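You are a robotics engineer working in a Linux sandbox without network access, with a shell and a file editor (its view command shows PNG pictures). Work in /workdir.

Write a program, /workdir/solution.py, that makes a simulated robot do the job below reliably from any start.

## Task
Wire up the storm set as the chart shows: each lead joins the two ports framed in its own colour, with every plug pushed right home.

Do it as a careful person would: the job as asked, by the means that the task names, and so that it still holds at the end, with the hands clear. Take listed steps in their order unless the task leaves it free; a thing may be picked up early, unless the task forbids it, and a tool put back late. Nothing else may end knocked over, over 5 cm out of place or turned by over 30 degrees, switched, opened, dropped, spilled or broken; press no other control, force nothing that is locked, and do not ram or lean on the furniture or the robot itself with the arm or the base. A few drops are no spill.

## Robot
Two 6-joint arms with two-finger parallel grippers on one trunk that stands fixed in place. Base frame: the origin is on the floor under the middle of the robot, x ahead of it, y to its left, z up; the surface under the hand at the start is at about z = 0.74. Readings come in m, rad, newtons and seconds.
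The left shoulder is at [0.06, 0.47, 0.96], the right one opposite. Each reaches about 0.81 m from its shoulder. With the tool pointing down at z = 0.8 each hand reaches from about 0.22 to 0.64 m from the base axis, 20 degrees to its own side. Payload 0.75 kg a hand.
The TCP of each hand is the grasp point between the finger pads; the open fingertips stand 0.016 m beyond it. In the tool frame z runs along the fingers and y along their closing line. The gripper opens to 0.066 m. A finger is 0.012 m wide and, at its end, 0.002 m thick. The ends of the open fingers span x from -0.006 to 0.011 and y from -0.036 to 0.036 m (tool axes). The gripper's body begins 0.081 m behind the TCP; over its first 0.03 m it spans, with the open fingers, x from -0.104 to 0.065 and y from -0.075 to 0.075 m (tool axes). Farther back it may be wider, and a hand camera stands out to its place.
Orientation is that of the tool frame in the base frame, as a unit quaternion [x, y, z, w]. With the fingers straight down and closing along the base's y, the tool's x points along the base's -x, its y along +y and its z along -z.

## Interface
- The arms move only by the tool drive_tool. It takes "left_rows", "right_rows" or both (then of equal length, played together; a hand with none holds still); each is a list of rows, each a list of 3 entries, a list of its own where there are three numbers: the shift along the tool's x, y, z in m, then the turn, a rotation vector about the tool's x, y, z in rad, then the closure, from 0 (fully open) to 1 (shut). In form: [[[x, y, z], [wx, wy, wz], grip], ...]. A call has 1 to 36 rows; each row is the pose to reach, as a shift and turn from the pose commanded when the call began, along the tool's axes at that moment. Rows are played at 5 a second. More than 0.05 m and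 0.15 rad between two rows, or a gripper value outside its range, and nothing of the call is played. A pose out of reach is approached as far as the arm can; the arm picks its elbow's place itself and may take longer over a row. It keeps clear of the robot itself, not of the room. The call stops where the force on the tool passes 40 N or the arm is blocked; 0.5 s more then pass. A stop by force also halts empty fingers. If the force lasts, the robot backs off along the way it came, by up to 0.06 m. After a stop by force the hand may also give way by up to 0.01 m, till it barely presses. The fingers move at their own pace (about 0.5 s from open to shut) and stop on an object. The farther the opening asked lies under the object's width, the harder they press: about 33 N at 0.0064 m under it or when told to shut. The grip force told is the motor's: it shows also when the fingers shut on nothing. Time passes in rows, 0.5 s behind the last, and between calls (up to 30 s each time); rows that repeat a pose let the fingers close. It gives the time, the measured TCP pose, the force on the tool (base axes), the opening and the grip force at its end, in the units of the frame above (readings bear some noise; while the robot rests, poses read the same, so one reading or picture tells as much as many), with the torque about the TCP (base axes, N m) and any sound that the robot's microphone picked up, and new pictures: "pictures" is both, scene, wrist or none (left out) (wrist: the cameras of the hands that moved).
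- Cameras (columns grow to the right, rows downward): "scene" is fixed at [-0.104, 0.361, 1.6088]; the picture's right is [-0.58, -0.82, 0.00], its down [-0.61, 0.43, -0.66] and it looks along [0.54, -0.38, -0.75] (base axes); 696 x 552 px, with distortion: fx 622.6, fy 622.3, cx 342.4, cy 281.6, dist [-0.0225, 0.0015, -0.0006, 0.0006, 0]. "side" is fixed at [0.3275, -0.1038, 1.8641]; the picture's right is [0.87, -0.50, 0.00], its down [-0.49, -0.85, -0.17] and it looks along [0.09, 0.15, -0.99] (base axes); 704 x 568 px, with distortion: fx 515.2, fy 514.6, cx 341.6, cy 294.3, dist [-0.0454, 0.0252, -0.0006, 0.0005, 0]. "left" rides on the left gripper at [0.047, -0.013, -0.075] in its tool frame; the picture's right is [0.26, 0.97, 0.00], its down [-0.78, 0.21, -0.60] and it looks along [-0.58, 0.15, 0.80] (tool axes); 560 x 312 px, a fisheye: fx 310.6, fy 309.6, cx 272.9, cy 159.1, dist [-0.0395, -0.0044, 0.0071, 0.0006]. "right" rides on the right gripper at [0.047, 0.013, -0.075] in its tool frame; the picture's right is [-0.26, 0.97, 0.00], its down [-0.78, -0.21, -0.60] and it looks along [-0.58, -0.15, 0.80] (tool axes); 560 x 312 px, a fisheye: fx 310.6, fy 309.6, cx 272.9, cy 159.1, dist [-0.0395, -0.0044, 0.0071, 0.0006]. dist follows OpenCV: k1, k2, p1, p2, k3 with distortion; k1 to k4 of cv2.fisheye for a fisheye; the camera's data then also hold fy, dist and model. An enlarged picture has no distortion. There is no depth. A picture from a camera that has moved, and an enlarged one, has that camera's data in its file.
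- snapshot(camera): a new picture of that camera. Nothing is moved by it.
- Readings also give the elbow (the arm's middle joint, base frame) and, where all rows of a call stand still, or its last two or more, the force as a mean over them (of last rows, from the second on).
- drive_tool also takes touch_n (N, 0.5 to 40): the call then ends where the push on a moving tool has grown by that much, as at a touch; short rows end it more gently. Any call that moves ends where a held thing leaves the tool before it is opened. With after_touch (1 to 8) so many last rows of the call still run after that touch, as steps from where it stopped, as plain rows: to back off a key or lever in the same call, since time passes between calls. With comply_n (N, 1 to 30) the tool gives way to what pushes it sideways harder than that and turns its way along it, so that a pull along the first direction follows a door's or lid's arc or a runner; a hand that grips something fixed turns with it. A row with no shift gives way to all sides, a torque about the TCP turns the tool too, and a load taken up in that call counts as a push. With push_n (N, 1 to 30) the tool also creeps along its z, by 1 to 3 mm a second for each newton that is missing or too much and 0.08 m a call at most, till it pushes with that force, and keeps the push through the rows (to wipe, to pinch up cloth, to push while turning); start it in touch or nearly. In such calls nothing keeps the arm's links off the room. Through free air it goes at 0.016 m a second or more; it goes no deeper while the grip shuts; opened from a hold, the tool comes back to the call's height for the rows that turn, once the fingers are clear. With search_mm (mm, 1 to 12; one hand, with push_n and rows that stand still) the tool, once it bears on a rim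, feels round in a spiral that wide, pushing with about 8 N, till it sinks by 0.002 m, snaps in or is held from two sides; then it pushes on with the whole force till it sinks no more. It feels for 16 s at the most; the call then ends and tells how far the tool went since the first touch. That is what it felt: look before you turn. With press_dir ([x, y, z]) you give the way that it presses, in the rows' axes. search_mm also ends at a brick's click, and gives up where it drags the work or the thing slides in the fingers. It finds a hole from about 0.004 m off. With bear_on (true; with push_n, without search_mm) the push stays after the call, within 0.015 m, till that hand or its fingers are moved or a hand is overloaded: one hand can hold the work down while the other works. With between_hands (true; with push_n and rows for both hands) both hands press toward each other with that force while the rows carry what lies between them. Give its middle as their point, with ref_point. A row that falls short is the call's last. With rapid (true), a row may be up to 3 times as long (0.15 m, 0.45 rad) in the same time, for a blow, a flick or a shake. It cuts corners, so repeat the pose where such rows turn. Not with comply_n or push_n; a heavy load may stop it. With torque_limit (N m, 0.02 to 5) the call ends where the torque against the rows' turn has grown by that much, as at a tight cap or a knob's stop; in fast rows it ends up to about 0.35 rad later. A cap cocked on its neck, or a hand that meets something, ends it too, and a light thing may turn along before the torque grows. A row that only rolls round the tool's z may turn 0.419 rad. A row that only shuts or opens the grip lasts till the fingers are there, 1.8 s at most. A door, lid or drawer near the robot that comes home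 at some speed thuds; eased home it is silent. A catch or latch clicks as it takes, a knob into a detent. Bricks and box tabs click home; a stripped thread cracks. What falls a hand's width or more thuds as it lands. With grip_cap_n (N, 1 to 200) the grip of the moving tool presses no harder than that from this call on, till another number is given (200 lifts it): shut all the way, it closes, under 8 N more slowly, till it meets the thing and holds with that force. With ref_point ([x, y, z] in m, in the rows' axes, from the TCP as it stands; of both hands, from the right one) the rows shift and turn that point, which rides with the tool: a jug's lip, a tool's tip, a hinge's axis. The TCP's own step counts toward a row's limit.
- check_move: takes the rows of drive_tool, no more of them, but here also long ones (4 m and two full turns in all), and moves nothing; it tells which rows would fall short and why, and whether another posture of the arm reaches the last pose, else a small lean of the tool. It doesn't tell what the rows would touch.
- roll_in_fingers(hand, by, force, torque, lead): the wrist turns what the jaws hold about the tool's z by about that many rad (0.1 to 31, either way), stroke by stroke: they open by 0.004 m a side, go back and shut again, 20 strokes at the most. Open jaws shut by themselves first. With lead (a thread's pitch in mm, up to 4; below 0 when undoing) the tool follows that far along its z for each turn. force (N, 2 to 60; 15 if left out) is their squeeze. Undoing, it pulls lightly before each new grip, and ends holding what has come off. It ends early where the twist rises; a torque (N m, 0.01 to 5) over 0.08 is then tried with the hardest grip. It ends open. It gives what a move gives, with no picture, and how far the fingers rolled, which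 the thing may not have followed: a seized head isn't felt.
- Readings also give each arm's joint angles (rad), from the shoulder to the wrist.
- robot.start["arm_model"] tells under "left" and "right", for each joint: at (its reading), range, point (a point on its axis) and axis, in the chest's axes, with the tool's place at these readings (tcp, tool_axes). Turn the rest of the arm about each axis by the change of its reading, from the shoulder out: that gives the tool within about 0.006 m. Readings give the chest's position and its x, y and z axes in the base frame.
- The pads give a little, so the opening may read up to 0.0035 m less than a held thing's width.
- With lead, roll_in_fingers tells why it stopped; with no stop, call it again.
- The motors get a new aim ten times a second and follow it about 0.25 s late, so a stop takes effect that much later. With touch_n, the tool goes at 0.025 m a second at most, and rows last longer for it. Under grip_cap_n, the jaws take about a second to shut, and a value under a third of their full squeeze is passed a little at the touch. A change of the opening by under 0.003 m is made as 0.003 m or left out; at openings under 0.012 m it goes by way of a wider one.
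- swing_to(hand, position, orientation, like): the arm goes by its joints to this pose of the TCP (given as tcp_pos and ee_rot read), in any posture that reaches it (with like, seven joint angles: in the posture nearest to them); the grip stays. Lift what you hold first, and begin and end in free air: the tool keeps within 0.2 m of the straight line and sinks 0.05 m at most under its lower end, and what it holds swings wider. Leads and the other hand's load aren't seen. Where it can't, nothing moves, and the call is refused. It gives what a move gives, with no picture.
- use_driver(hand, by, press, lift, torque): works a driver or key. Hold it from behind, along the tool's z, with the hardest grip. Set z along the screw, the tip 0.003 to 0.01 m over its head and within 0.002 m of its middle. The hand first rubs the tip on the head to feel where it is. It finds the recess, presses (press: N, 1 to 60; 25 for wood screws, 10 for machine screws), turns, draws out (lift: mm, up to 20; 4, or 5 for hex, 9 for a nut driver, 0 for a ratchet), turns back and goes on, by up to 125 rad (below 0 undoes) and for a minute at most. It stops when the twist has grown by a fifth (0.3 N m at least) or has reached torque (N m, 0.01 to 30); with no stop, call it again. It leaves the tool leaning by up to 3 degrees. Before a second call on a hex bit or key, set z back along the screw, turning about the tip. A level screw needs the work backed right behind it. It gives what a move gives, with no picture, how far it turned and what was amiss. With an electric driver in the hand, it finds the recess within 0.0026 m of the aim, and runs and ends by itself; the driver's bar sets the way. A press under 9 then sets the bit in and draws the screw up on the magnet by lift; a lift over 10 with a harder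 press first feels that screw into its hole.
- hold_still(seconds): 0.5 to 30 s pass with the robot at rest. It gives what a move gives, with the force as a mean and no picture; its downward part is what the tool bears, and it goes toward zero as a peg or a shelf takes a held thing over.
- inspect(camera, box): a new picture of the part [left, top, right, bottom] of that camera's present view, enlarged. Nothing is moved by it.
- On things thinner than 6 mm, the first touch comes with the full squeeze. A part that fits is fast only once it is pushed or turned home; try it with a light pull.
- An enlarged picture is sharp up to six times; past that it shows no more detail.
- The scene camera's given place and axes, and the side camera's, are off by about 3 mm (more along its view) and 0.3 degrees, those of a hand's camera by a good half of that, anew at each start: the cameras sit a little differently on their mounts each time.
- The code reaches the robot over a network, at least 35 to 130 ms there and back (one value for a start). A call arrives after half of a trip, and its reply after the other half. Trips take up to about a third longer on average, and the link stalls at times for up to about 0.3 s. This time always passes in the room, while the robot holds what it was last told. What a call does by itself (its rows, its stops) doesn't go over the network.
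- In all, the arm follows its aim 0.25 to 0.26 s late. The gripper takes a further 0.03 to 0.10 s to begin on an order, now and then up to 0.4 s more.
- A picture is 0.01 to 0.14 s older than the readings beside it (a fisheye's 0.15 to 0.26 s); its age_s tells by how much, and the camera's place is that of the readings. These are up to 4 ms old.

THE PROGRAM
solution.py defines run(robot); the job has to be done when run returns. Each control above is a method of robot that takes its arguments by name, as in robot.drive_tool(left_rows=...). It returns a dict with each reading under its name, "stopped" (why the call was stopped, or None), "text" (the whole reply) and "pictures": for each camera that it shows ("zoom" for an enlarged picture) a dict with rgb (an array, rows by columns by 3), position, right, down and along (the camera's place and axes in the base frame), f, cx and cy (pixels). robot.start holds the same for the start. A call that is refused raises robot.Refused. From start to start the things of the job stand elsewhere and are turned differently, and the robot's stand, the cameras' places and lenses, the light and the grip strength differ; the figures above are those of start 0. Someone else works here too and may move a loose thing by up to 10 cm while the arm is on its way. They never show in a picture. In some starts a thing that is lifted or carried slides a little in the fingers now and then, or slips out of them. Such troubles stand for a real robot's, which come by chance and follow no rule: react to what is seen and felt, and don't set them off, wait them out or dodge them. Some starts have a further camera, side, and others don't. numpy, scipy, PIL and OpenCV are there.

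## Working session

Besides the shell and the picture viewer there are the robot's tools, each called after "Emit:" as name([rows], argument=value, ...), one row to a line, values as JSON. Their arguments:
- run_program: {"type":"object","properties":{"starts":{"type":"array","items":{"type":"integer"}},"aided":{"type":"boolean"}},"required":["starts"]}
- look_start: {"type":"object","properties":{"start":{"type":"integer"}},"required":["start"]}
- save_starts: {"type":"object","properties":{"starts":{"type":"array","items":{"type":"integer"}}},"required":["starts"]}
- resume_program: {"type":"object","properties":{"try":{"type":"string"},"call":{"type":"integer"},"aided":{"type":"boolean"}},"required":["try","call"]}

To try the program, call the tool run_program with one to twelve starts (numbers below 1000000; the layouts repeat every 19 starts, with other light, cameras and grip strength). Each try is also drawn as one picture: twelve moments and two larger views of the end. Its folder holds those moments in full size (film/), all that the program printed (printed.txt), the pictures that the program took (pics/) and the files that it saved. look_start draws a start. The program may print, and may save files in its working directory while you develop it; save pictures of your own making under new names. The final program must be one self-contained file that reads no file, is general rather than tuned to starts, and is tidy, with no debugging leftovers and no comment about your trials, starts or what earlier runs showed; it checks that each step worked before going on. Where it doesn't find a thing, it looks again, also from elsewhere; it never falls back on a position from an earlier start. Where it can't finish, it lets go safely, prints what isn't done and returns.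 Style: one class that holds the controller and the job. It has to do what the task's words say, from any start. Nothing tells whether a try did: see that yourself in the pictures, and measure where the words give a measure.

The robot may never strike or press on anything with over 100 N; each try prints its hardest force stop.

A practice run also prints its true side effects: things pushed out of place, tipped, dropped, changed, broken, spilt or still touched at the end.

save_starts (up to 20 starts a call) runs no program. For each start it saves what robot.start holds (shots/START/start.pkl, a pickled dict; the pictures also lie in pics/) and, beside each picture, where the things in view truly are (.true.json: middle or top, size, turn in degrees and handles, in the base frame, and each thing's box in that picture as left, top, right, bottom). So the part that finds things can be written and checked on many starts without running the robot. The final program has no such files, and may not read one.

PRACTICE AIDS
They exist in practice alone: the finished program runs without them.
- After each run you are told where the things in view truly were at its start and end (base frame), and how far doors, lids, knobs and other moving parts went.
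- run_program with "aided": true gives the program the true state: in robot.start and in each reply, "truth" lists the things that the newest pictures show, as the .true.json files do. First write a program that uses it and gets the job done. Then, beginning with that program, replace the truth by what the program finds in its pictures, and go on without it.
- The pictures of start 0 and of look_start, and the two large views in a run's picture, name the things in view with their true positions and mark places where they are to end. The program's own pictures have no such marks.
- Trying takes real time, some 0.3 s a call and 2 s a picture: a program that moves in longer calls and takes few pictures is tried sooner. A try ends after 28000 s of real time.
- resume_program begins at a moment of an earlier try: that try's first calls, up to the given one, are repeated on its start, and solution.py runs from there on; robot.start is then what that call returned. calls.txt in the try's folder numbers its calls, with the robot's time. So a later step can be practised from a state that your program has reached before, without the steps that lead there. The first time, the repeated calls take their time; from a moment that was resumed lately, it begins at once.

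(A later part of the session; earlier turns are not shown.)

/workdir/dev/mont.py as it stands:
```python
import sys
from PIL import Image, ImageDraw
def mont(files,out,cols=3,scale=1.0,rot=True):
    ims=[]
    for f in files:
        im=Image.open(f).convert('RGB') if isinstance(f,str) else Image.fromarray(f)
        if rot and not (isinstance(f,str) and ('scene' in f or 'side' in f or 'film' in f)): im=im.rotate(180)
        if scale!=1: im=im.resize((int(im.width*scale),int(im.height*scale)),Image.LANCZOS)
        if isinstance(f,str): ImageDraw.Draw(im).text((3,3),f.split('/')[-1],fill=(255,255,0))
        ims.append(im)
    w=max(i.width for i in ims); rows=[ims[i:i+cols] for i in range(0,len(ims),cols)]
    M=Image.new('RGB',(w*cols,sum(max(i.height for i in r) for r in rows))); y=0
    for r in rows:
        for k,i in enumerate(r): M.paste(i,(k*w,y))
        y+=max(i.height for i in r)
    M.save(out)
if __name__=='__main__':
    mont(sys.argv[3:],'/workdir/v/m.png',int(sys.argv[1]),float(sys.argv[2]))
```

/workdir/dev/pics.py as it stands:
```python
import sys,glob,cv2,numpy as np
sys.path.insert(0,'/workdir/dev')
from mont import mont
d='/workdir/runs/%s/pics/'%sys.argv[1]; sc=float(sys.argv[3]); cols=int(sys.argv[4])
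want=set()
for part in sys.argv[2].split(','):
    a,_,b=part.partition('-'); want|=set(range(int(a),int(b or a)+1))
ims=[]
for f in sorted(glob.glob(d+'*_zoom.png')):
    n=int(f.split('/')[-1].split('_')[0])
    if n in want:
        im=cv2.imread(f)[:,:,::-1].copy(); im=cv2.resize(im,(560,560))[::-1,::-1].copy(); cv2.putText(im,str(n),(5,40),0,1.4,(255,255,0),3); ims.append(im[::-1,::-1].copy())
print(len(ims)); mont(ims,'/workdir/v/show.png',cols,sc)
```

Emit:
run_program(starts=[1024,1025,1026,1027,1028,1029,1030,1031,1032,1033,1034,1035], aided=false)

```text
start 1024: the program ran to its end; ended at 592 s after 427 calls; force stops 0; side effects: none; picture: runs/020_start1024/film.png
truly, at the start (base frame, m): yellow lead middle [0.416, 0.139, 0.743]; yellow round plug middle [0.421, 0.287, 0.747], turned -2.0 degrees; yellow round plug middle [0.412, -0.01, 0.747], turned 178.0 degrees; red lead middle [0.356, 0.326, 0.743]; red round plug middle [0.371, 0.473, 0.747], turned -6.0 degrees; red round plug middle [0.341, 0.178, 0.747], turned 174.0 degrees; white lead middle [0.492, -0.085, 0.744]; white flat plug middle [0.497, 0.09, 0.747], turned 2.0 degrees; white round plug middle [0.47, -0.26, 0.748], turned 169.0 degrees; blue lead middle [0.486, -0.158, 0.744]; blue flat plug middle [0.465, 0.028, 0.747], turned 10.0 degrees; blue round plug middle [0.492, -0.345, 0.747], turned 180.0 degrees; green lead middle [0.335, -0.149, 0.743]; green flat plug middle [0.31, 0.053, 0.747], turned 7.0 degrees; green round plug middle [0.36, -0.35, 0.747], turned -173.0 degrees
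truly, at the end (base frame, m): yellow lead middle [0.433, 0.353, 0.768]; yellow round plug middle [0.511, 0.415, 0.78], turned -90.0 degrees; yellow round plug middle [0.511, 0.302, 0.78], turned -90.0 degrees; red lead middle [0.432, 0.193, 0.768]; red round plug middle [0.511, 0.248, 0.78], turned -90.0 degrees; red round plug middle [0.511, 0.155, 0.78], turned -90.0 degrees; white lead middle [0.431, -0.004, 0.761]; white flat plug middle [0.511, 0.095, 0.78], turned -90.0 degrees; white round plug middle [0.511, -0.11, 0.78], turned -89.0 degrees; blue lead middle [0.438, -0.087, 0.763]; blue flat plug middle [0.51, 0.045, 0.78], turned -90.0 degrees; blue round plug middle [0.511, -0.215, 0.78], turned -90.0 degrees; green lead middle [0.45, -0.164, 0.77]; green flat plug middle [0.51, -0.005, 0.78], turned -90.0 degrees; green round plug middle [0.511, -0.325, 0.78], turned -90.0 degrees
All plugs are home.

start 1025: the program ran to its end; ended at 400 s after 310 calls; force stops 0; side effects: none; picture: runs/020_start1025/film.png
truly, at the start (base frame, m): yellow lead middle [0.472, 0.056, 0.743]; yellow round plug middle [0.452, 0.203, 0.747], turned 8.0 degrees; yellow round plug middle [0.492, -0.091, 0.747], turned -172.0 degrees; red lead middle [0.353, 0.239, 0.743]; red round plug middle [0.344, 0.387, 0.747], turned 4.0 degrees; red round plug middle [0.362, 0.091, 0.747], turned -176.0 degrees; white lead middle [0.467, -0.153, 0.743]; white flat plug middle [0.451, 0.021, 0.747], turned 5.0 degrees; white round plug middle [0.484, -0.328, 0.747], turned -175.0 degrees; blue lead middle [0.399, -0.27, 0.743]; blue flat plug middle [0.376, -0.083, 0.747], turned 7.0 degrees; blue round plug middle [0.421, -0.457, 0.747], turned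 -173.0 degrees; green lead middle [0.332, -0.258, 0.743]; green flat plug middle [0.335, -0.055, 0.747], turned -1.0 degrees; green round plug middle [0.329, -0.461, 0.747], turned 179.0 degrees
truly, at the end (base frame, m): yellow lead middle [0.433, 0.252, 0.77]; yellow round plug middle [0.511, 0.315, 0.78], turned -90.0 degrees; yellow round plug middle [0.511, 0.202, 0.78], turned -90.0 degrees; red lead middle [0.431, 0.093, 0.769]; red round plug middle [0.511, 0.148, 0.78], turned -90.0 degrees; red round plug middle [0.511, 0.055, 0.78], turned -90.0 degrees; white lead middle [0.433, -0.113, 0.761]; white flat plug middle [0.51, -0.005, 0.78], turned -90.0 degrees; white round plug middle [0.51, -0.21, 0.779], turned -90.0 degrees; blue lead middle [0.437, -0.188, 0.766]; blue flat plug middle [0.51, -0.055, 0.78], turned -90.0 degrees; blue round plug middle [0.511, -0.315, 0.78], turned -90.0 degrees; green lead middle [0.45, -0.265, 0.772]; green flat plug middle [0.51, -0.105, 0.78], turned -90.0 degrees; green round plug middle [0.511, -0.425, 0.78], turned -90.0 degrees
All plugs are home.

start 1026: the program ran to its end; ended at 739 s after 525 calls; force stops 0; side effects: none; picture: runs/020_start1026/film.png
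truly, at the start (base frame, m): yellow lead middle [0.476, 0.256, 0.743]; yellow round plug middle [0.474, 0.404, 0.747], turned 1.0 degrees; yellow round plug middle [0.478, 0.108, 0.747], turned -179.0 degrees; red lead middle [0.326, 0.181, 0.743]; red round plug middle [0.343, 0.328, 0.747], turned -6.0 degrees; red round plug middle [0.31, 0.033, 0.747], turned 174.0 degrees; white lead middle [0.47, -0.193, 0.744]; white flat plug middle [0.428, -0.022, 0.747], turned 10.0 degrees; white round plug middle [0.497, -0.367, 0.747], turned 180.0 degrees; blue lead middle [0.467, -0.168, 0.743]; blue flat plug middle [0.494, 0.016, 0.747], turned -5.0 degrees; blue round plug middle [0.443, -0.352, 0.747], turned 178.0 degrees; green lead middle [0.356, -0.195, 0.743]; green flat plug middle [0.354, 0.007, 0.747], turned 0.0 degrees; green round plug middle [0.357, -0.399, 0.747], turned -180.0 degrees
truly, at the end (base frame, m): yellow lead middle [0.433, 0.352, 0.769]; yellow round plug middle [0.511, 0.415, 0.78], turned -90.0 degrees; yellow round plug middle [0.511, 0.302, 0.78], turned -90.0 degrees; red lead middle [0.44, 0.179, 0.768]; red round plug middle [0.511, 0.248, 0.78], turned -90.0 degrees; red round plug middle [0.511, 0.155, 0.78], turned -89.0 degrees; white lead middle [0.432, -0.015, 0.764]; white flat plug middle [0.51, 0.095, 0.78], turned -90.0 degrees; white round plug middle [0.511, -0.11, 0.78], turned -89.0 degrees; blue lead middle [0.439, -0.089, 0.763]; blue flat plug middle [0.51, 0.045, 0.78], turned -90.0 degrees; blue round plug middle [0.51, -0.215, 0.781], turned -90.0 degrees; green lead middle [0.449, -0.164, 0.773]; green flat plug middle [0.51, -0.005, 0.78], turned -89.0 degrees; green round plug middle [0.511, -0.325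, 0.78], turned -90.0 degrees
All plugs are home.

start 1027: the program ran to its end; ended at 586 s after 436 calls; force stops 2, the hardest at 40 N; side effects: none; picture: runs/020_start1027/film.png
truly, at the start (base frame, m): yellow lead middle [0.423, 0.192, 0.743]; yellow round plug middle [0.43, 0.34, 0.747], turned -3.0 degrees; yellow round plug middle [0.415, 0.044, 0.747], turned 177.0 degrees; red lead middle [0.296, 0.156, 0.743]; red round plug middle [0.319, 0.303, 0.747], turned -9.0 degrees; red round plug middle [0.272, 0.01, 0.747], turned 171.0 degrees; white lead middle [0.431, -0.242, 0.743]; white flat plug middle [0.433, -0.067, 0.747], turned -1.0 degrees; white round plug middle [0.429, -0.418, 0.747], turned 179.0 degrees; blue lead middle [0.378, -0.193, 0.744]; blue flat plug middle [0.358, -0.01, 0.747], turned 9.0 degrees; blue round plug middle [0.444, -0.353, 0.747], turned -135.0 degrees; green lead middle [0.354, -0.3, 0.744]; green flat plug middle [0.311, -0.105, 0.747], turned 17.0 degrees; green round plug middle [0.379, -0.501, 0.747], turned -170.0 degrees
truly, at the end (base frame, m): yellow lead middle [0.382, 0.305, 0.769]; yellow round plug middle [0.461, 0.365, 0.78], turned -90.0 degrees; yellow round plug middle [0.461, 0.252, 0.78], turned -90.0 degrees; red lead middle [0.381, 0.142, 0.769]; red round plug middle [0.461, 0.198, 0.78], turned -90.0 degrees; red round plug middle [0.461, 0.105, 0.78], turned -90.0 degrees; white lead middle [0.383, -0.065, 0.763]; white flat plug middle [0.46, 0.045, 0.78], turned -90.0 degrees; white round plug middle [0.461, -0.16, 0.78], turned -90.0 degrees; blue lead middle [0.388, -0.138, 0.763]; blue flat plug middle [0.46, -0.005, 0.78], turned -90.0 degrees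; blue round plug middle [0.461, -0.265, 0.78], turned -90.0 degrees; green lead middle [0.402, -0.214, 0.765]; green flat plug middle [0.46, -0.055, 0.78], turned -90.0 degrees; green round plug middle [0.461, -0.375, 0.78], turned -90.0 degrees
Setback: stopped in row 12 (left hand): the force on the tool passed its limit at 40 N (the readings are from after the stop); the commanded pose is now the measured one
Setback: stopped in row 12 (left hand): the force on the tool passed its limit at 40 N (the readings are from after the stop); the commanded pose is now the measured one
All plugs are home.

start 1028: the program ran to its end; ended at 447 s after 338 calls; force stops 0; side effects: none; picture: runs/020_start1028/film.png
truly, at the start (base frame, m): yellow lead middle [0.352, 0.19, 0.743]; yellow round plug middle [0.392, 0.333, 0.747], turned -15.0 degrees; yellow round plug middle [0.313, 0.047, 0.747], turned 165.0 degrees; red lead middle [0.482, 0.334, 0.743]; red round plug middle [0.508, 0.479, 0.747], turned -10.0 degrees; red round plug middle [0.456, 0.188, 0.747], turned 170.0 degrees; white lead middle [0.469, -0.181, 0.743]; white flat plug middle [0.468, -0.005, 0.747], turned 0.0 degrees; white round plug middle [0.47, -0.356, 0.747], turned -180.0 degrees; blue lead middle [0.415, -0.273, 0.743]; blue flat plug middle [0.365, -0.093, 0.747], turned 18.0 degrees; blue round plug middle [0.457, -0.456, 0.747], turned -167.0 degrees; green lead middle [0.386, -0.222, 0.744]; green flat plug middle [0.418, -0.026, 0.747], turned -1.0 degrees; green round plug middle [0.353, -0.418, 0.747], turned 176.0 degrees
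truly, at the end (base frame, m): yellow lead middle [0.433, 0.302, 0.769]; yellow round plug middle [0.511, 0.365, 0.78], turned -90.0 degrees; yellow round plug middle [0.511, 0.252, 0.78], turned -90.0 degrees; red lead middle [0.431, 0.145, 0.765]; red round plug middle [0.511, 0.198, 0.78], turned -90.0 degrees; red round plug middle [0.511, 0.105, 0.78], turned -90.0 degrees; white lead middle [0.433, -0.063, 0.76]; white flat plug middle [0.51, 0.045, 0.78], turned -90.0 degrees; white round plug middle [0.51, -0.16, 0.779], turned -90.0 degrees; blue lead middle [0.437, -0.136, 0.764]; blue flat plug middle [0.51, -0.005, 0.78], turned -90.0 degrees; blue round plug middle [0.51, -0.265, 0.78], turned -91.0 degrees; green lead middle [0.45, -0.214, 0.769]; green flat plug middle [0.51, -0.056, 0.78], turned -90.0 degrees; green round plug middle [0.511, -0.375, 0.78], turned -90.0 degrees
All plugs are home.

start 1029: the program ran to its end; ended at 476 s after 344 calls; force stops 0; side effects: none; picture: runs/020_start1029/film.png
truly, at the start (base frame, m): yellow lead middle [0.403, 0.311, 0.743]; yellow round plug middle [0.378, 0.457, 0.747], turned 10.0 degrees; yellow round plug middle [0.428, 0.165, 0.747], turned -170.0 degrees; red lead middle [0.272, 0.296, 0.743]; red round plug middle [0.282, 0.444, 0.747], turned -4.0 degrees; red round plug middle [0.262, 0.148, 0.747], turned 176.0 degrees; white lead middle [0.423, -0.121, 0.743]; white flat plug middle [0.436, 0.054, 0.747], turned -4.0 degrees; white round plug middle [0.411, -0.296, 0.747], turned 176.0 degrees; blue lead middle [0.362, -0.088, 0.743]; blue flat plug middle [0.356, 0.1, 0.747], turned 2.0 degrees; blue round plug middle [0.367, -0.276, 0.747], turned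 -178.0 degrees; green lead middle [0.339, -0.206, 0.743]; green flat plug middle [0.284, -0.011, 0.747], turned 16.0 degrees; green round plug middle [0.395, -0.402, 0.747], turned -164.0 degrees
truly, at the end (base frame, m): yellow lead middle [0.383, 0.402, 0.769]; yellow round plug middle [0.461, 0.465, 0.78], turned -90.0 degrees; yellow round plug middle [0.461, 0.352, 0.78], turned -90.0 degrees; red lead middle [0.381, 0.243, 0.767]; red round plug middle [0.461, 0.298, 0.78], turned -90.0 degrees; red round plug middle [0.461, 0.205, 0.78], turned -90.0 degrees; white lead middle [0.383, 0.037, 0.761]; white flat plug middle [0.461, 0.145, 0.78], turned -90.0 degrees; white round plug middle [0.461, -0.06, 0.78], turned -90.0 degrees; blue lead middle [0.387, -0.037, 0.766]; blue flat plug middle [0.461, 0.095, 0.78], turned -90.0 degrees; blue round plug middle [0.461, -0.165, 0.78], turned -90.0 degrees; green lead middle [0.398, -0.115, 0.772]; green flat plug middle [0.46, 0.044, 0.78], turned -89.0 degrees; green round plug middle [0.461, -0.275, 0.78], turned -90.0 degrees
All plugs are home.

start 1030: the program ran to its end; ended at 547 s after 386 calls; force stops 0; side effects: none; picture: runs/020_start1030/film.png
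truly, at the start (base frame, m): yellow lead middle [0.406, 0.27, 0.743]; yellow round plug middle [0.452, 0.41, 0.747], turned -18.0 degrees; yellow round plug middle [0.36, 0.129, 0.747], turned 162.0 degrees; red lead middle [0.3, 0.219, 0.743]; red round plug middle [0.295, 0.367, 0.747], turned 2.0 degrees; red round plug middle [0.305, 0.071, 0.747], turned -178.0 degrees; white lead middle [0.445, -0.275, 0.743]; white flat plug middle [0.444, -0.099, 0.747], turned 0.0 degrees; white round plug middle [0.446, -0.45, 0.747], turned -180.0 degrees; blue lead middle [0.382, -0.095, 0.743]; blue flat plug middle [0.429, 0.087, 0.747], turned -15.0 degrees; blue round plug middle [0.335, -0.277, 0.747], turned 165.0 degrees; green lead middle [0.306, -0.215, 0.743]; green flat plug middle [0.312, -0.012, 0.747], turned -2.0 degrees; green round plug middle [0.3, -0.418, 0.747], turned 178.0 degrees; wiring chart middle [0.695, 0.046, 0.928], turned -77.0 degrees
truly, at the end (base frame, m): yellow lead middle [0.383, 0.302, 0.769]; yellow round plug middle [0.461, 0.365, 0.78], turned -90.0 degrees; yellow round plug middle [0.461, 0.252, 0.78], turned -90.0 degrees; red lead middle [0.381, 0.143, 0.768]; red round plug middle [0.461, 0.198, 0.78], turned -90.0 degrees; red round plug middle [0.461, 0.105, 0.78], turned -90.0 degrees; white lead middle [0.383, -0.064, 0.76]; white flat plug middle [0.46, 0.045, 0.779], turned -90.0 degrees; white round plug middle [0.46, -0.16, 0.779], turned -89.0 degrees; blue lead middle [0.387, -0.137, 0.766]; blue flat plug middle [0.46, -0.005, 0.78], turned -90.0 degrees; blue round plug middle [0.461, -0.265, 0.78], turned -90.0 degrees; green lead middle [0.399, -0.214, 0.772]; green flat plug middle [0.46, -0.055,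 0.78], turned -90.0 degrees; green round plug middle [0.46, -0.375, 0.781], turned -90.0 degrees
All plugs are home.

start 1031: the program ran to its end; ended at 547 s after 397 calls; force stops 0; side effects: none; picture: runs/020_start1031/film.png
truly, at the start (base frame, m): yellow lead middle [0.328, 0.163, 0.743]; yellow round plug middle [0.329, 0.311, 0.747], turned 0.0 degrees; yellow round plug middle [0.327, 0.015, 0.747], turned 180.0 degrees; red lead middle [0.25, 0.117, 0.743]; red round plug middle [0.248, 0.265, 0.747], turned 1.0 degrees; red round plug middle [0.252, -0.032, 0.747], turned -179.0 degrees; white lead middle [0.358, -0.336, 0.743]; white flat plug middle [0.371, -0.161, 0.747], turned -4.0 degrees; white round plug middle [0.345, -0.511, 0.747], turned 176.0 degrees; blue lead middle [0.279, -0.318, 0.743]; blue flat plug middle [0.283, -0.13, 0.747], turned -1.0 degrees; blue round plug middle [0.275, -0.506, 0.747], turned 179.0 degrees; green lead middle [0.224, -0.25, 0.743]; green flat plug middle [0.217, -0.047, 0.747], turned 2.0 degrees; green round plug middle [0.231, -0.453, 0.747], turned -178.0 degrees; wiring chart middle [0.68, -0.05, 0.928], turned -94.0 degrees
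truly, at the end (base frame, m): yellow lead middle [0.332, 0.204, 0.769]; yellow round plug middle [0.411, 0.265, 0.78], turned -91.0 degrees; yellow round plug middle [0.411, 0.152, 0.78], turned -90.0 degrees; red lead middle [0.331, 0.043, 0.768]; red round plug middle [0.411, 0.098, 0.78], turned -90.0 degrees; red round plug middle [0.411, 0.005, 0.78], turned -90.0 degrees; white lead middle [0.333, -0.163, 0.761]; white flat plug middle [0.41, -0.055, 0.78], turned -90.0 degrees; white round plug middle [0.411, -0.26, 0.78], turned -90.0 degrees; blue lead middle [0.337, -0.237, 0.766]; blue flat plug middle [0.41, -0.105, 0.78], turned -90.0 degrees; blue round plug middle [0.411, -0.365, 0.78], turned -90.0 degrees; green lead middle [0.35, -0.315, 0.772]; green flat plug middle [0.411, -0.155, 0.78], turned -90.0 degrees; green round plug middle [0.411, -0.475, 0.78], turned -90.0 degrees
All plugs are home.

start 1032: the program ran to its end; ended at 541 s after 395 calls; force stops 0; side effects: none; picture: runs/020_start1032/film.png
truly, at the start (base frame, m): yellow lead middle [0.476, 0.351, 0.743]; yellow round plug middle [0.465, 0.499, 0.747], turned 4.0 degrees; yellow round plug middle [0.488, 0.203, 0.747], turned -176.0 degrees; red lead middle [0.4, 0.306, 0.743]; red round plug middle [0.414, 0.454, 0.747], turned -5.0 degrees; red round plug middle [0.386, 0.159, 0.747], turned 175.0 degrees; white lead middle [0.467, -0.139, 0.743]; white flat plug middle [0.441, 0.035, 0.747], turned 9.0 degrees; white round plug middle [0.493, -0.313, 0.747], turned -171.0 degrees; blue lead middle [0.391, -0.2, 0.743]; blue flat plug middle [0.402, -0.012, 0.747], turned -3.0 degrees; blue round plug middle [0.379, -0.388, 0.747], turned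 177.0 degrees; green lead middle [0.319, -0.198, 0.743]; green flat plug middle [0.332, 0.004, 0.747], turned -4.0 degrees; green round plug middle [0.307, -0.401, 0.747], turned 176.0 degrees
truly, at the end (base frame, m): yellow lead middle [0.433, 0.351, 0.77]; yellow round plug middle [0.511, 0.414, 0.78], turned -89.0 degrees; yellow round plug middle [0.511, 0.302, 0.78], turned -90.0 degrees; red lead middle [0.431, 0.194, 0.767]; red round plug middle [0.511, 0.248, 0.78], turned -90.0 degrees; red round plug middle [0.511, 0.155, 0.78], turned -90.0 degrees; white lead middle [0.433, -0.014, 0.763]; white flat plug middle [0.511, 0.095, 0.78], turned -90.0 degrees; white round plug middle [0.511, -0.11, 0.78], turned -90.0 degrees; blue lead middle [0.437, -0.087, 0.767]; blue flat plug middle [0.51, 0.045, 0.78], turned -90.0 degrees; blue round plug middle [0.511, -0.215, 0.78], turned -90.0 degrees; green lead middle [0.449, -0.164, 0.773]; green flat plug middle [0.51, -0.005, 0.78], turned -90.0 degrees; green round plug middle [0.511, -0.325, 0.78], turned -90.0 degrees
All plugs are home.

start 1033: the program ran to its end; ended at 507 s after 377 calls; force stops 0; side effects: none; picture: runs/020_start1033/film.png
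truly, at the start (base frame, m): yellow lead middle [0.458, 0.34, 0.744]; yellow round plug middle [0.512, 0.475, 0.747], turned -19.0 degrees; yellow round plug middle [0.428, 0.194, 0.747], turned 164.0 degrees; red lead middle [0.341, 0.288, 0.743]; red round plug middle [0.354, 0.436, 0.747], turned -5.0 degrees; red round plug middle [0.328, 0.14, 0.747], turned 175.0 degrees; white lead middle [0.435, -0.102, 0.743]; white flat plug middle [0.427, 0.073, 0.747], turned 3.0 degrees; white round plug middle [0.444, -0.278, 0.747], turned -177.0 degrees; blue lead middle [0.345, -0.206, 0.743]; blue flat plug middle [0.343, -0.018, 0.747], turned 0.0 degrees; blue round plug middle [0.346, -0.395, 0.747], turned -180.0 degrees; green lead middle [0.389, -0.27, 0.743]; green flat plug middle [0.406, -0.068, 0.747], turned -5.0 degrees; green round plug middle [0.372, -0.473, 0.747], turned 175.0 degrees
truly, at the end (base frame, m): yellow lead middle [0.386, 0.321, 0.771]; yellow round plug middle [0.461, 0.365, 0.78], turned -90.0 degrees; yellow round plug middle [0.461, 0.252, 0.78], turned -90.0 degrees; red lead middle [0.381, 0.144, 0.767]; red round plug middle [0.461, 0.198, 0.78], turned -90.0 degrees; red round plug middle [0.461, 0.105, 0.78], turned -90.0 degrees; white lead middle [0.383, -0.063, 0.761]; white flat plug middle [0.46, 0.045, 0.78], turned -90.0 degrees; white round plug middle [0.46, -0.16, 0.781], turned -90.0 degrees; blue lead middle [0.387, -0.137, 0.766]; blue flat plug middle [0.46, -0.005, 0.78], turned -90.0 degrees; blue round plug middle [0.461, -0.265, 0.78], turned -90.0 degrees; green lead middle [0.399, -0.214, 0.77]; green flat plug middle [0.46, -0.055, 0.78], turned -90.0 degrees; green round plug middle [0.461, -0.375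, 0.78], turned -90.0 degrees
All plugs are home.

start 1034: the program ran to its end; ended at 622 s after 461 calls; force stops 0; side effects: none; picture: runs/020_start1034/film.png
truly, at the start (base frame, m): yellow lead middle [0.443, 0.118, 0.743]; yellow round plug middle [0.488, 0.259, 0.747], turned -18.0 degrees; yellow round plug middle [0.399, -0.024, 0.747], turned 162.0 degrees; red lead middle [0.418, 0.225, 0.743]; red round plug middle [0.461, 0.367, 0.747], turned -17.0 degrees; red round plug middle [0.374, 0.084, 0.747], turned 163.0 degrees; white lead middle [0.466, -0.23, 0.745]; white flat plug middle [0.481, -0.057, 0.747], turned -3.0 degrees; white round plug middle [0.477, -0.4, 0.747], turned -164.0 degrees; blue lead middle [0.458, -0.317, 0.743]; blue flat plug middle [0.456, -0.131, 0.747], turned -1.0 degrees; blue round plug middle [0.463, -0.504, 0.747], turned -177.0 degrees; green lead middle [0.364, -0.274, 0.743]; green flat plug middle [0.356, -0.071, 0.747], turned 2.0 degrees; green round plug middle [0.372, -0.477, 0.747], turned -178.0 degrees
truly, at the end (base frame, m): yellow lead middle [0.434, 0.257, 0.764]; yellow round plug middle [0.511, 0.315, 0.78], turned -90.0 degrees; yellow round plug middle [0.511, 0.202, 0.78], turned -90.0 degrees; red lead middle [0.431, 0.097, 0.766]; red round plug middle [0.511, 0.148, 0.78], turned -90.0 degrees; red round plug middle [0.511, 0.055, 0.78], turned -90.0 degrees; white lead middle [0.433, -0.114, 0.76]; white flat plug middle [0.51, -0.005, 0.78], turned -90.0 degrees; white round plug middle [0.511, -0.21, 0.78], turned -90.0 degrees; blue lead middle [0.438, -0.188, 0.765]; blue flat plug middle [0.51, -0.055, 0.78], turned -90.0 degrees; blue round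 plug middle [0.51, -0.315, 0.78], turned -90.0 degrees; green lead middle [0.449, -0.265, 0.772]; green flat plug middle [0.51, -0.106, 0.78], turned -89.0 degrees; green round plug middle [0.511, -0.425, 0.78], turned -90.0 degrees
All plugs are home.

start 1035: the program ran to its end; ended at 507 s after 378 calls; force stops 0; side effects: none; picture: runs/020_start1035/film.png
truly, at the start (base frame, m): yellow lead middle [0.42, 0.273, 0.743]; yellow round plug middle [0.444, 0.418, 0.747], turned -5.0 degrees; yellow round plug middle [0.397, 0.129, 0.747], turned 176.0 degrees; red lead middle [0.425, 0.284, 0.744]; red round plug middle [0.377, 0.425, 0.747], turned 17.0 degrees; red round plug middle [0.466, 0.141, 0.747], turned -169.0 degrees; white lead middle [0.474, -0.181, 0.743]; white flat plug middle [0.484, -0.006, 0.747], turned -3.0 degrees; white round plug middle [0.465, -0.357, 0.747], turned 177.0 degrees; blue lead middle [0.417, -0.177, 0.743]; blue flat plug middle [0.419, 0.011, 0.747], turned -1.0 degrees; blue round plug middle [0.415, -0.365, 0.747], turned 179.0 degrees; green lead middle [0.369, -0.289, 0.743]; green flat plug middle [0.361, -0.086, 0.747], turned 2.0 degrees; green round plug middle [0.377, -0.492, 0.747], turned -178.0 degrees
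truly, at the end (base frame, m): yellow lead middle [0.433, 0.303, 0.768]; yellow round plug middle [0.511, 0.365, 0.78], turned -90.0 degrees; yellow round plug middle [0.511, 0.252, 0.78], turned -90.0 degrees; red lead middle [0.431, 0.143, 0.768]; red round plug middle [0.511, 0.198, 0.78], turned -90.0 degrees; red round plug middle [0.511, 0.105, 0.78], turned -90.0 degrees; white lead middle [0.434, -0.062, 0.76]; white flat plug middle [0.51, 0.045, 0.78], turned -90.0 degrees; white round plug middle [0.511, -0.16, 0.78], turned -90.0 degrees; blue lead middle [0.437, -0.137, 0.766]; blue flat plug middle [0.51, -0.005, 0.78], turned -90.0 degrees; blue round plug middle [0.511, -0.265, 0.78], turned -90.0 degrees; green lead middle [0.449, -0.215, 0.772]; green flat plug middle [0.51, -0.056, 0.78], turned -89.0 degrees; green round plug middle [0.511, -0.375, 0.78], turned -90.0 degrees
All plugs are home.
```

Emit:
save_starts(starts=[1027])

```text
shots/1027: start.pkl, pics/000_scene.true.json, pics/000_right.true.json, pics/000_left.true.json, pics/000_side.true.json
```

```bash
cd /workdir; awk '{printf "%s:%s:%s ", $1,$2,substr($4,1,1)}' runs/020_start1027/calls.txt; echo; ls runs/020_start1027/pics | grep png | tr '\n' ' ' | sed 's/_zoom.png//g'; ls runs/020_start1027/film
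```

```text
1:1.6:s 2:3.2:s 3:3.9:d 4:4.1:i 5:4.3:i 6:7.2:d 7:7.3:i 8:7.4:i 9:9.2:d 10:9.4:i 11:9.5:i 12:11.3:d 13:11.4:i 14:11.5:i 15:13.3:d 16:13.4:i 17:13.5:i 18:17.1:d 19:17.1:i 20:17.3:i 21:21.2:d 22:21.3:i 23:21.4:i 24:26.1:d 25:26.1:i 26:26.2:i 27:28.1:d 28:28.2:i 29:28.3:i 30:30.2:d 31:30.3:i 32:30.4:i 33:33.8:d 34:33.9:i 35:35.6:d 36:35.6:i 37:37.1:d 38:37.2:i 39:38.9:d 40:38.9:i 41:45.2:d 42:45.2:i 43:49.4:d 44:49.5:i 45:50.8:d 46:52.2:d 47:53.2:d 48:54.2:d 49:55.4:d 50:57.1:d 51:59.2:d 52:60.8:d 53:61.6:d 54:62.7:d 55:64.5:d 56:68.3:d 57:68.4:i 58:73.0:d 59:73.1:i 60:74.1:d 61:75.5:d 62:77.0:d 63:78.8:d 64:82.6:d 65:84.4:d 66:84.5:i 67:86.4:d 68:86.5:i 69:87.6:d 70:88.4:d 71:89.2:d 72:90.2:d 73:91.1:d 74:92.1:d 75:93.1:d 76:94.1:d 77:94.8:d 78:96.5:d 79:98.2:d 80:98.3:i 81:102.3:d 82:102.4:i 83:106.4:d 84:106.4:i 85:107.5:d 86:108.8:d 87:110.0:d 88:111.8:d 89:115.2:d 90:117.0:d 91:117.0:i 92:118.6:d 93:118.7:i 94:119.9:d 95:120.6:d 96:121.4:d 97:122.4:d 98:123.5:d 99:124.5:d 100:125.4:d 101:126.4:d 102:127.2:d 103:128.8:d 104:130.6:d 105:130.6:i 106:134.0:d 107:134.1:i 108:137.8:d 109:137.9:i 110:142.1:d 111:142.2:i 112:143.6:d 113:145.0:d 114:146.1:d 115:147.1:d 116:148.3:d 117:150.1:d 118:152.8:d 119:154.2:d 120:155.2:d 121:156.6:d 122:158.6:d 123:162.4:d 124:162.4:i 125:167.7:d 126:167.7:i 127:168.7:d 128:170.1:d 129:171.3:d 130:173.1:d 131:178.7:d 132:180.4:d 133:180.5:i 134:182.3:d 135:182.3:i 136:183.3:d 137:184.3:d 138:185.1:d 139:186.1:d 140:187.1:d 141:188.1:d 142:189.0:d 143:190.1:d 144:191.0:d 145:192.6:d 146:194.4:d 147:194.5:i 148:197.5:d 149:197.6:i 150:202.6:d 151:202.7:i 152:203.7:d 153:205.1:d 154:206.2:d 155:208.0:d 156:213.0:d 157:214.8:d 158:214.9:i 159:217.0:d 160:217.1:i 161:218.6:d 162:219.4:d 163:220.2:d 164:221.1:d 165:222.1:d 166:223.1:d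 167:224.1:d 168:224.9:d 169:226.0:d 170:227.8:d 171:227.9:i 172:231.3:d 173:231.4:i 174:236.8:d 175:236.8:i 176:237.8:d 177:239.2:d 178:240.4:d 179:242.2:d 180:247.8:d 181:249.6:d 182:249.6:i 183:251.4:d 184:251.5:i 185:252.7:d 186:253.5:d 187:254.2:d 188:255.2:d 189:256.2:d 190:257.2:d 191:258.1:d 192:258.9:d 193:260.9:d 194:262.7:d 195:262.8:i 196:266.0:d 197:266.1:i 198:270.6:d 199:271.8:d 200:273.1:d 201:274.3:d 202:275.1:d 203:276.8:d 204:277.8:d 205:278.5:d 206:279.5:d 207:281.3:d 208:285.5:d 209:285.6:i 210:288.6:d 211:288.7:i 212:292.4:d 213:293.4:d 214:294.7:d 215:295.9:d 216:296.9:d 217:299.1:d 218:299.9:d 219:300.6:d 220:301.8:d 221:303.6:d 222:306.6:d 223:306.7:i 224:310.0:d 225:313.3:d 226:314.1:s 227:315.3:d 228:315.3:i 229:318.7:d 230:321.7:d 231:322.5:s 232:323.7:d 233:323.7:i 234:327.4:d 235:328.4:d 236:329.8:d 237:330.9:d 238:331.9:d 239:334.3:d 240:335.1:d 241:335.9:d 242:337.1:d 243:338.9:d 244:341.9:d 245:342.0:i 246:346.7:d 247:346.7:i 248:347.8:d 249:349.1:d 250:350.1:d 251:351.1:d 252:352.7:d 253:354.4:d 254:357.0:d 255:358.8:d 256:358.8:i 257:360.6:d 258:360.6:i 259:361.7:d 260:362.6:d 261:363.4:d 262:364.3:d 263:365.3:d 264:366.3:d 265:367.3:d 266:368.0:d 267:369.6:d 268:371.4:d 269:371.5:i 270:375.1:d 271:375.2:i 272:380.5:d 273:380.5:i 274:381.6:d 275:382.9:d 276:384.1:d 277:385.9:d 278:391.7:d 279:393.5:d 280:393.5:i 281:395.4:d 282:395.5:i 283:396.8:d 284:397.5:d 285:398.3:d 286:399.3:d 287:400.2:d 288:401.3:d 289:402.2:d 290:403.2:d 291:404.0:d 292:405.2:d 293:407.0:d 294:407.1:i 295:410.7:d 296:410.8:i 297:414.1:d 298:415.1:d 299:416.4:d 300:417.6:d 301:418.6:d 302:420.8:d 303:421.8:d 304:422.6:d 305:423.7:d 306:425.5:d 307:428.1:d 308:428.2:i 309:431.6:d 310:431.7:i 311:432.7:d 312:434.1:d 313:435.3:d 314:437.1:d 315:439.4:d 316:441.2:d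 317:441.3:i 318:443.1:d 319:443.2:i 320:444.6:d 321:445.6:d 322:446.6:d 323:447.6:d 324:448.5:d 325:449.5:d 326:450.5:d 327:451.5:d 328:452.4:d 329:454.0:d 330:454.1:i 331:455.9:d 332:456.0:i 333:457.3:d 334:458.1:d 335:458.8:d 336:459.8:d 337:460.8:d 338:462.4:d 339:462.4:i 340:464.7:d 341:464.7:i 342:466.1:d 343:467.1:d 344:468.1:d 345:469.0:d 346:470.0:d 347:471.0:d 348:472.0:d 349:472.9:d 350:473.9:d 351:474.7:d 352:477.2:d 353:478.9:d 354:479.0:i 355:483.4:d 356:483.4:i 357:487.5:d 358:487.6:i 359:488.6:d 360:490.0:d 361:491.2:d 362:492.9:d 363:496.2:d 364:498.0:d 365:498.0:i 366:499.7:d 367:499.8:i 368:501.1:d 369:501.9:d 370:502.7:d 371:503.6:d 372:504.6:d 373:505.6:d 374:506.8:d 375:507.8:d 376:508.6:d 377:510.6:d 378:512.5:d 379:512.6:i 380:516.6:d 381:516.6:i 382:519.9:d 383:520.9:d 384:522.2:d 385:523.4:d 386:524.4:d 387:526.6:d 388:527.4:d 389:528.2:d 390:529.4:d 391:531.1:d 392:533.4:d 393:533.4:i 394:536.7:d 395:536.8:i 396:538.0:d 397:539.4:d 398:540.5:d 399:542.3:d 400:544.5:d 401:546.3:d 402:546.4:i 403:548.2:d 404:548.3:i 405:549.4:d 406:550.2:d 407:551.2:d 408:552.2:d 409:553.1:d 410:554.1:d 411:555.1:d 412:556.1:d 413:556.9:d 414:558.0:d 415:559.8:d 416:559.9:i 417:563.3:d 418:563.4:i 419:565.6:d 420:565.7:i 421:568.0:d 422:568.0:i 423:570.0:d 424:570.0:i 425:570.6:i 426:574.8:d 427:574.9:i 428:576.7:d 429:576.8:i 430:578.9:d 431:578.9:i 432:580.9:d 433:581.0:i 434:583.2:d 435:583.2:i 436:585.5:d 
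000_left.png 000_right.png 000_scene.png 000_side.png 004 005 008 009 011 012 014 015 018 019 021 022 025 026 028 029 032 033 035 036 039 041 043 046 049 051 068 070 079 081 096 098 101 109 111 125 127 130 132 148 150 159 161 174 176 179 187 189 201 203 205 213 215 227 229 243 245 258 263 269 282 284 294 296 307 310 312 319 322 334 336 349 351 359 361 372 374 381 384 397 399 401 409 411 423 426 438 440 448 450 462 464 466 468 470 471 474 476 478 480 482 00_0s.png
01_26s.png
02_51s.png
03_88s.png
04_115s.png
05_146s.png
06_180s.png
07_228s.png
08_286s.png
09_395s.png
10_490s.png
11_586s.png
```

View /workdir/runs/020_start1027/film.png

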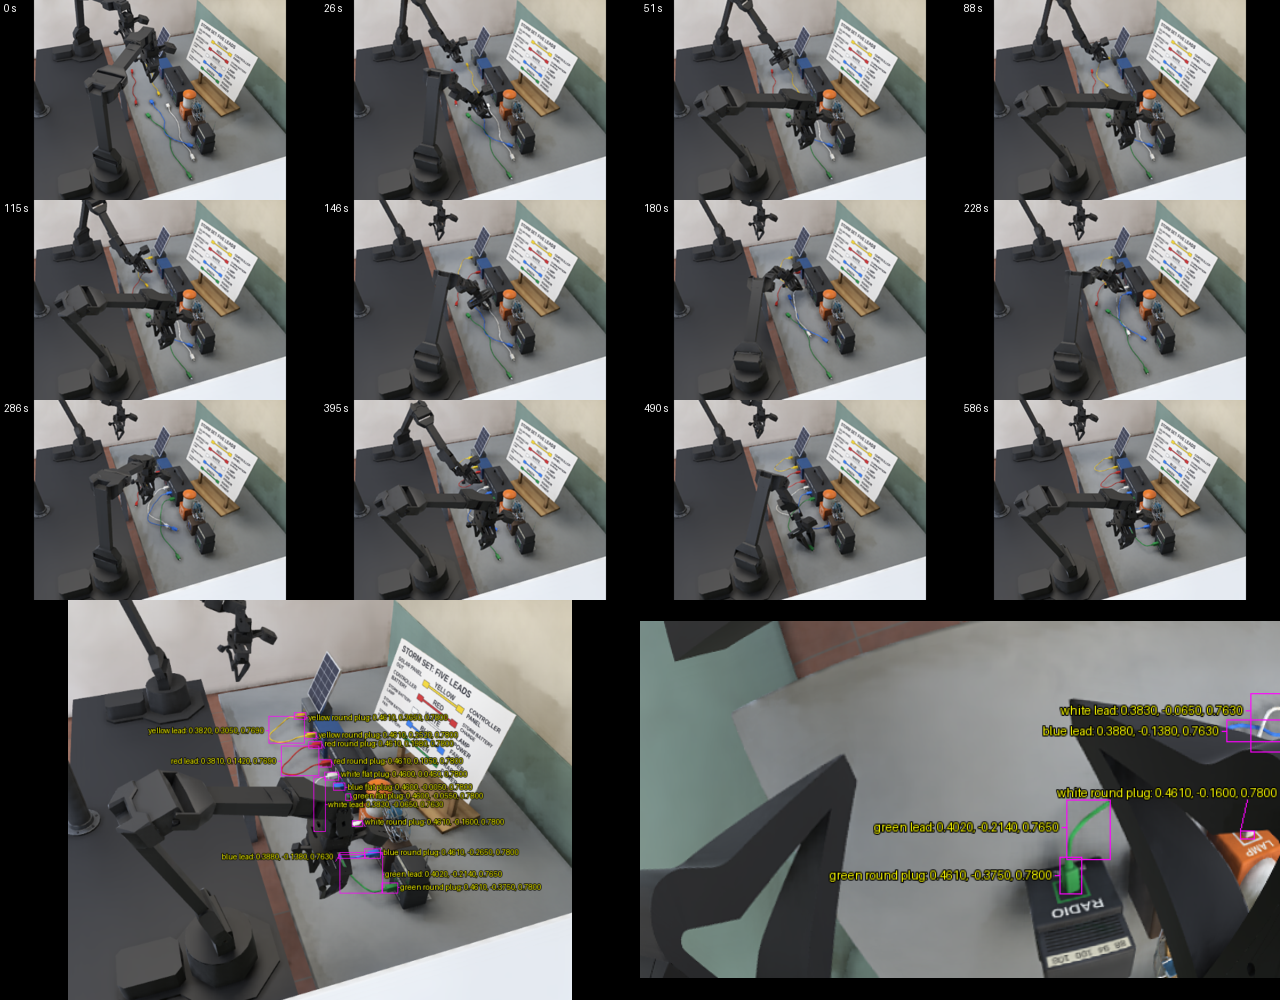

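```bash
cd /workdir && python3 dev/pics.py 020_start1027 227-312 0.6 4
```

```text
14
```

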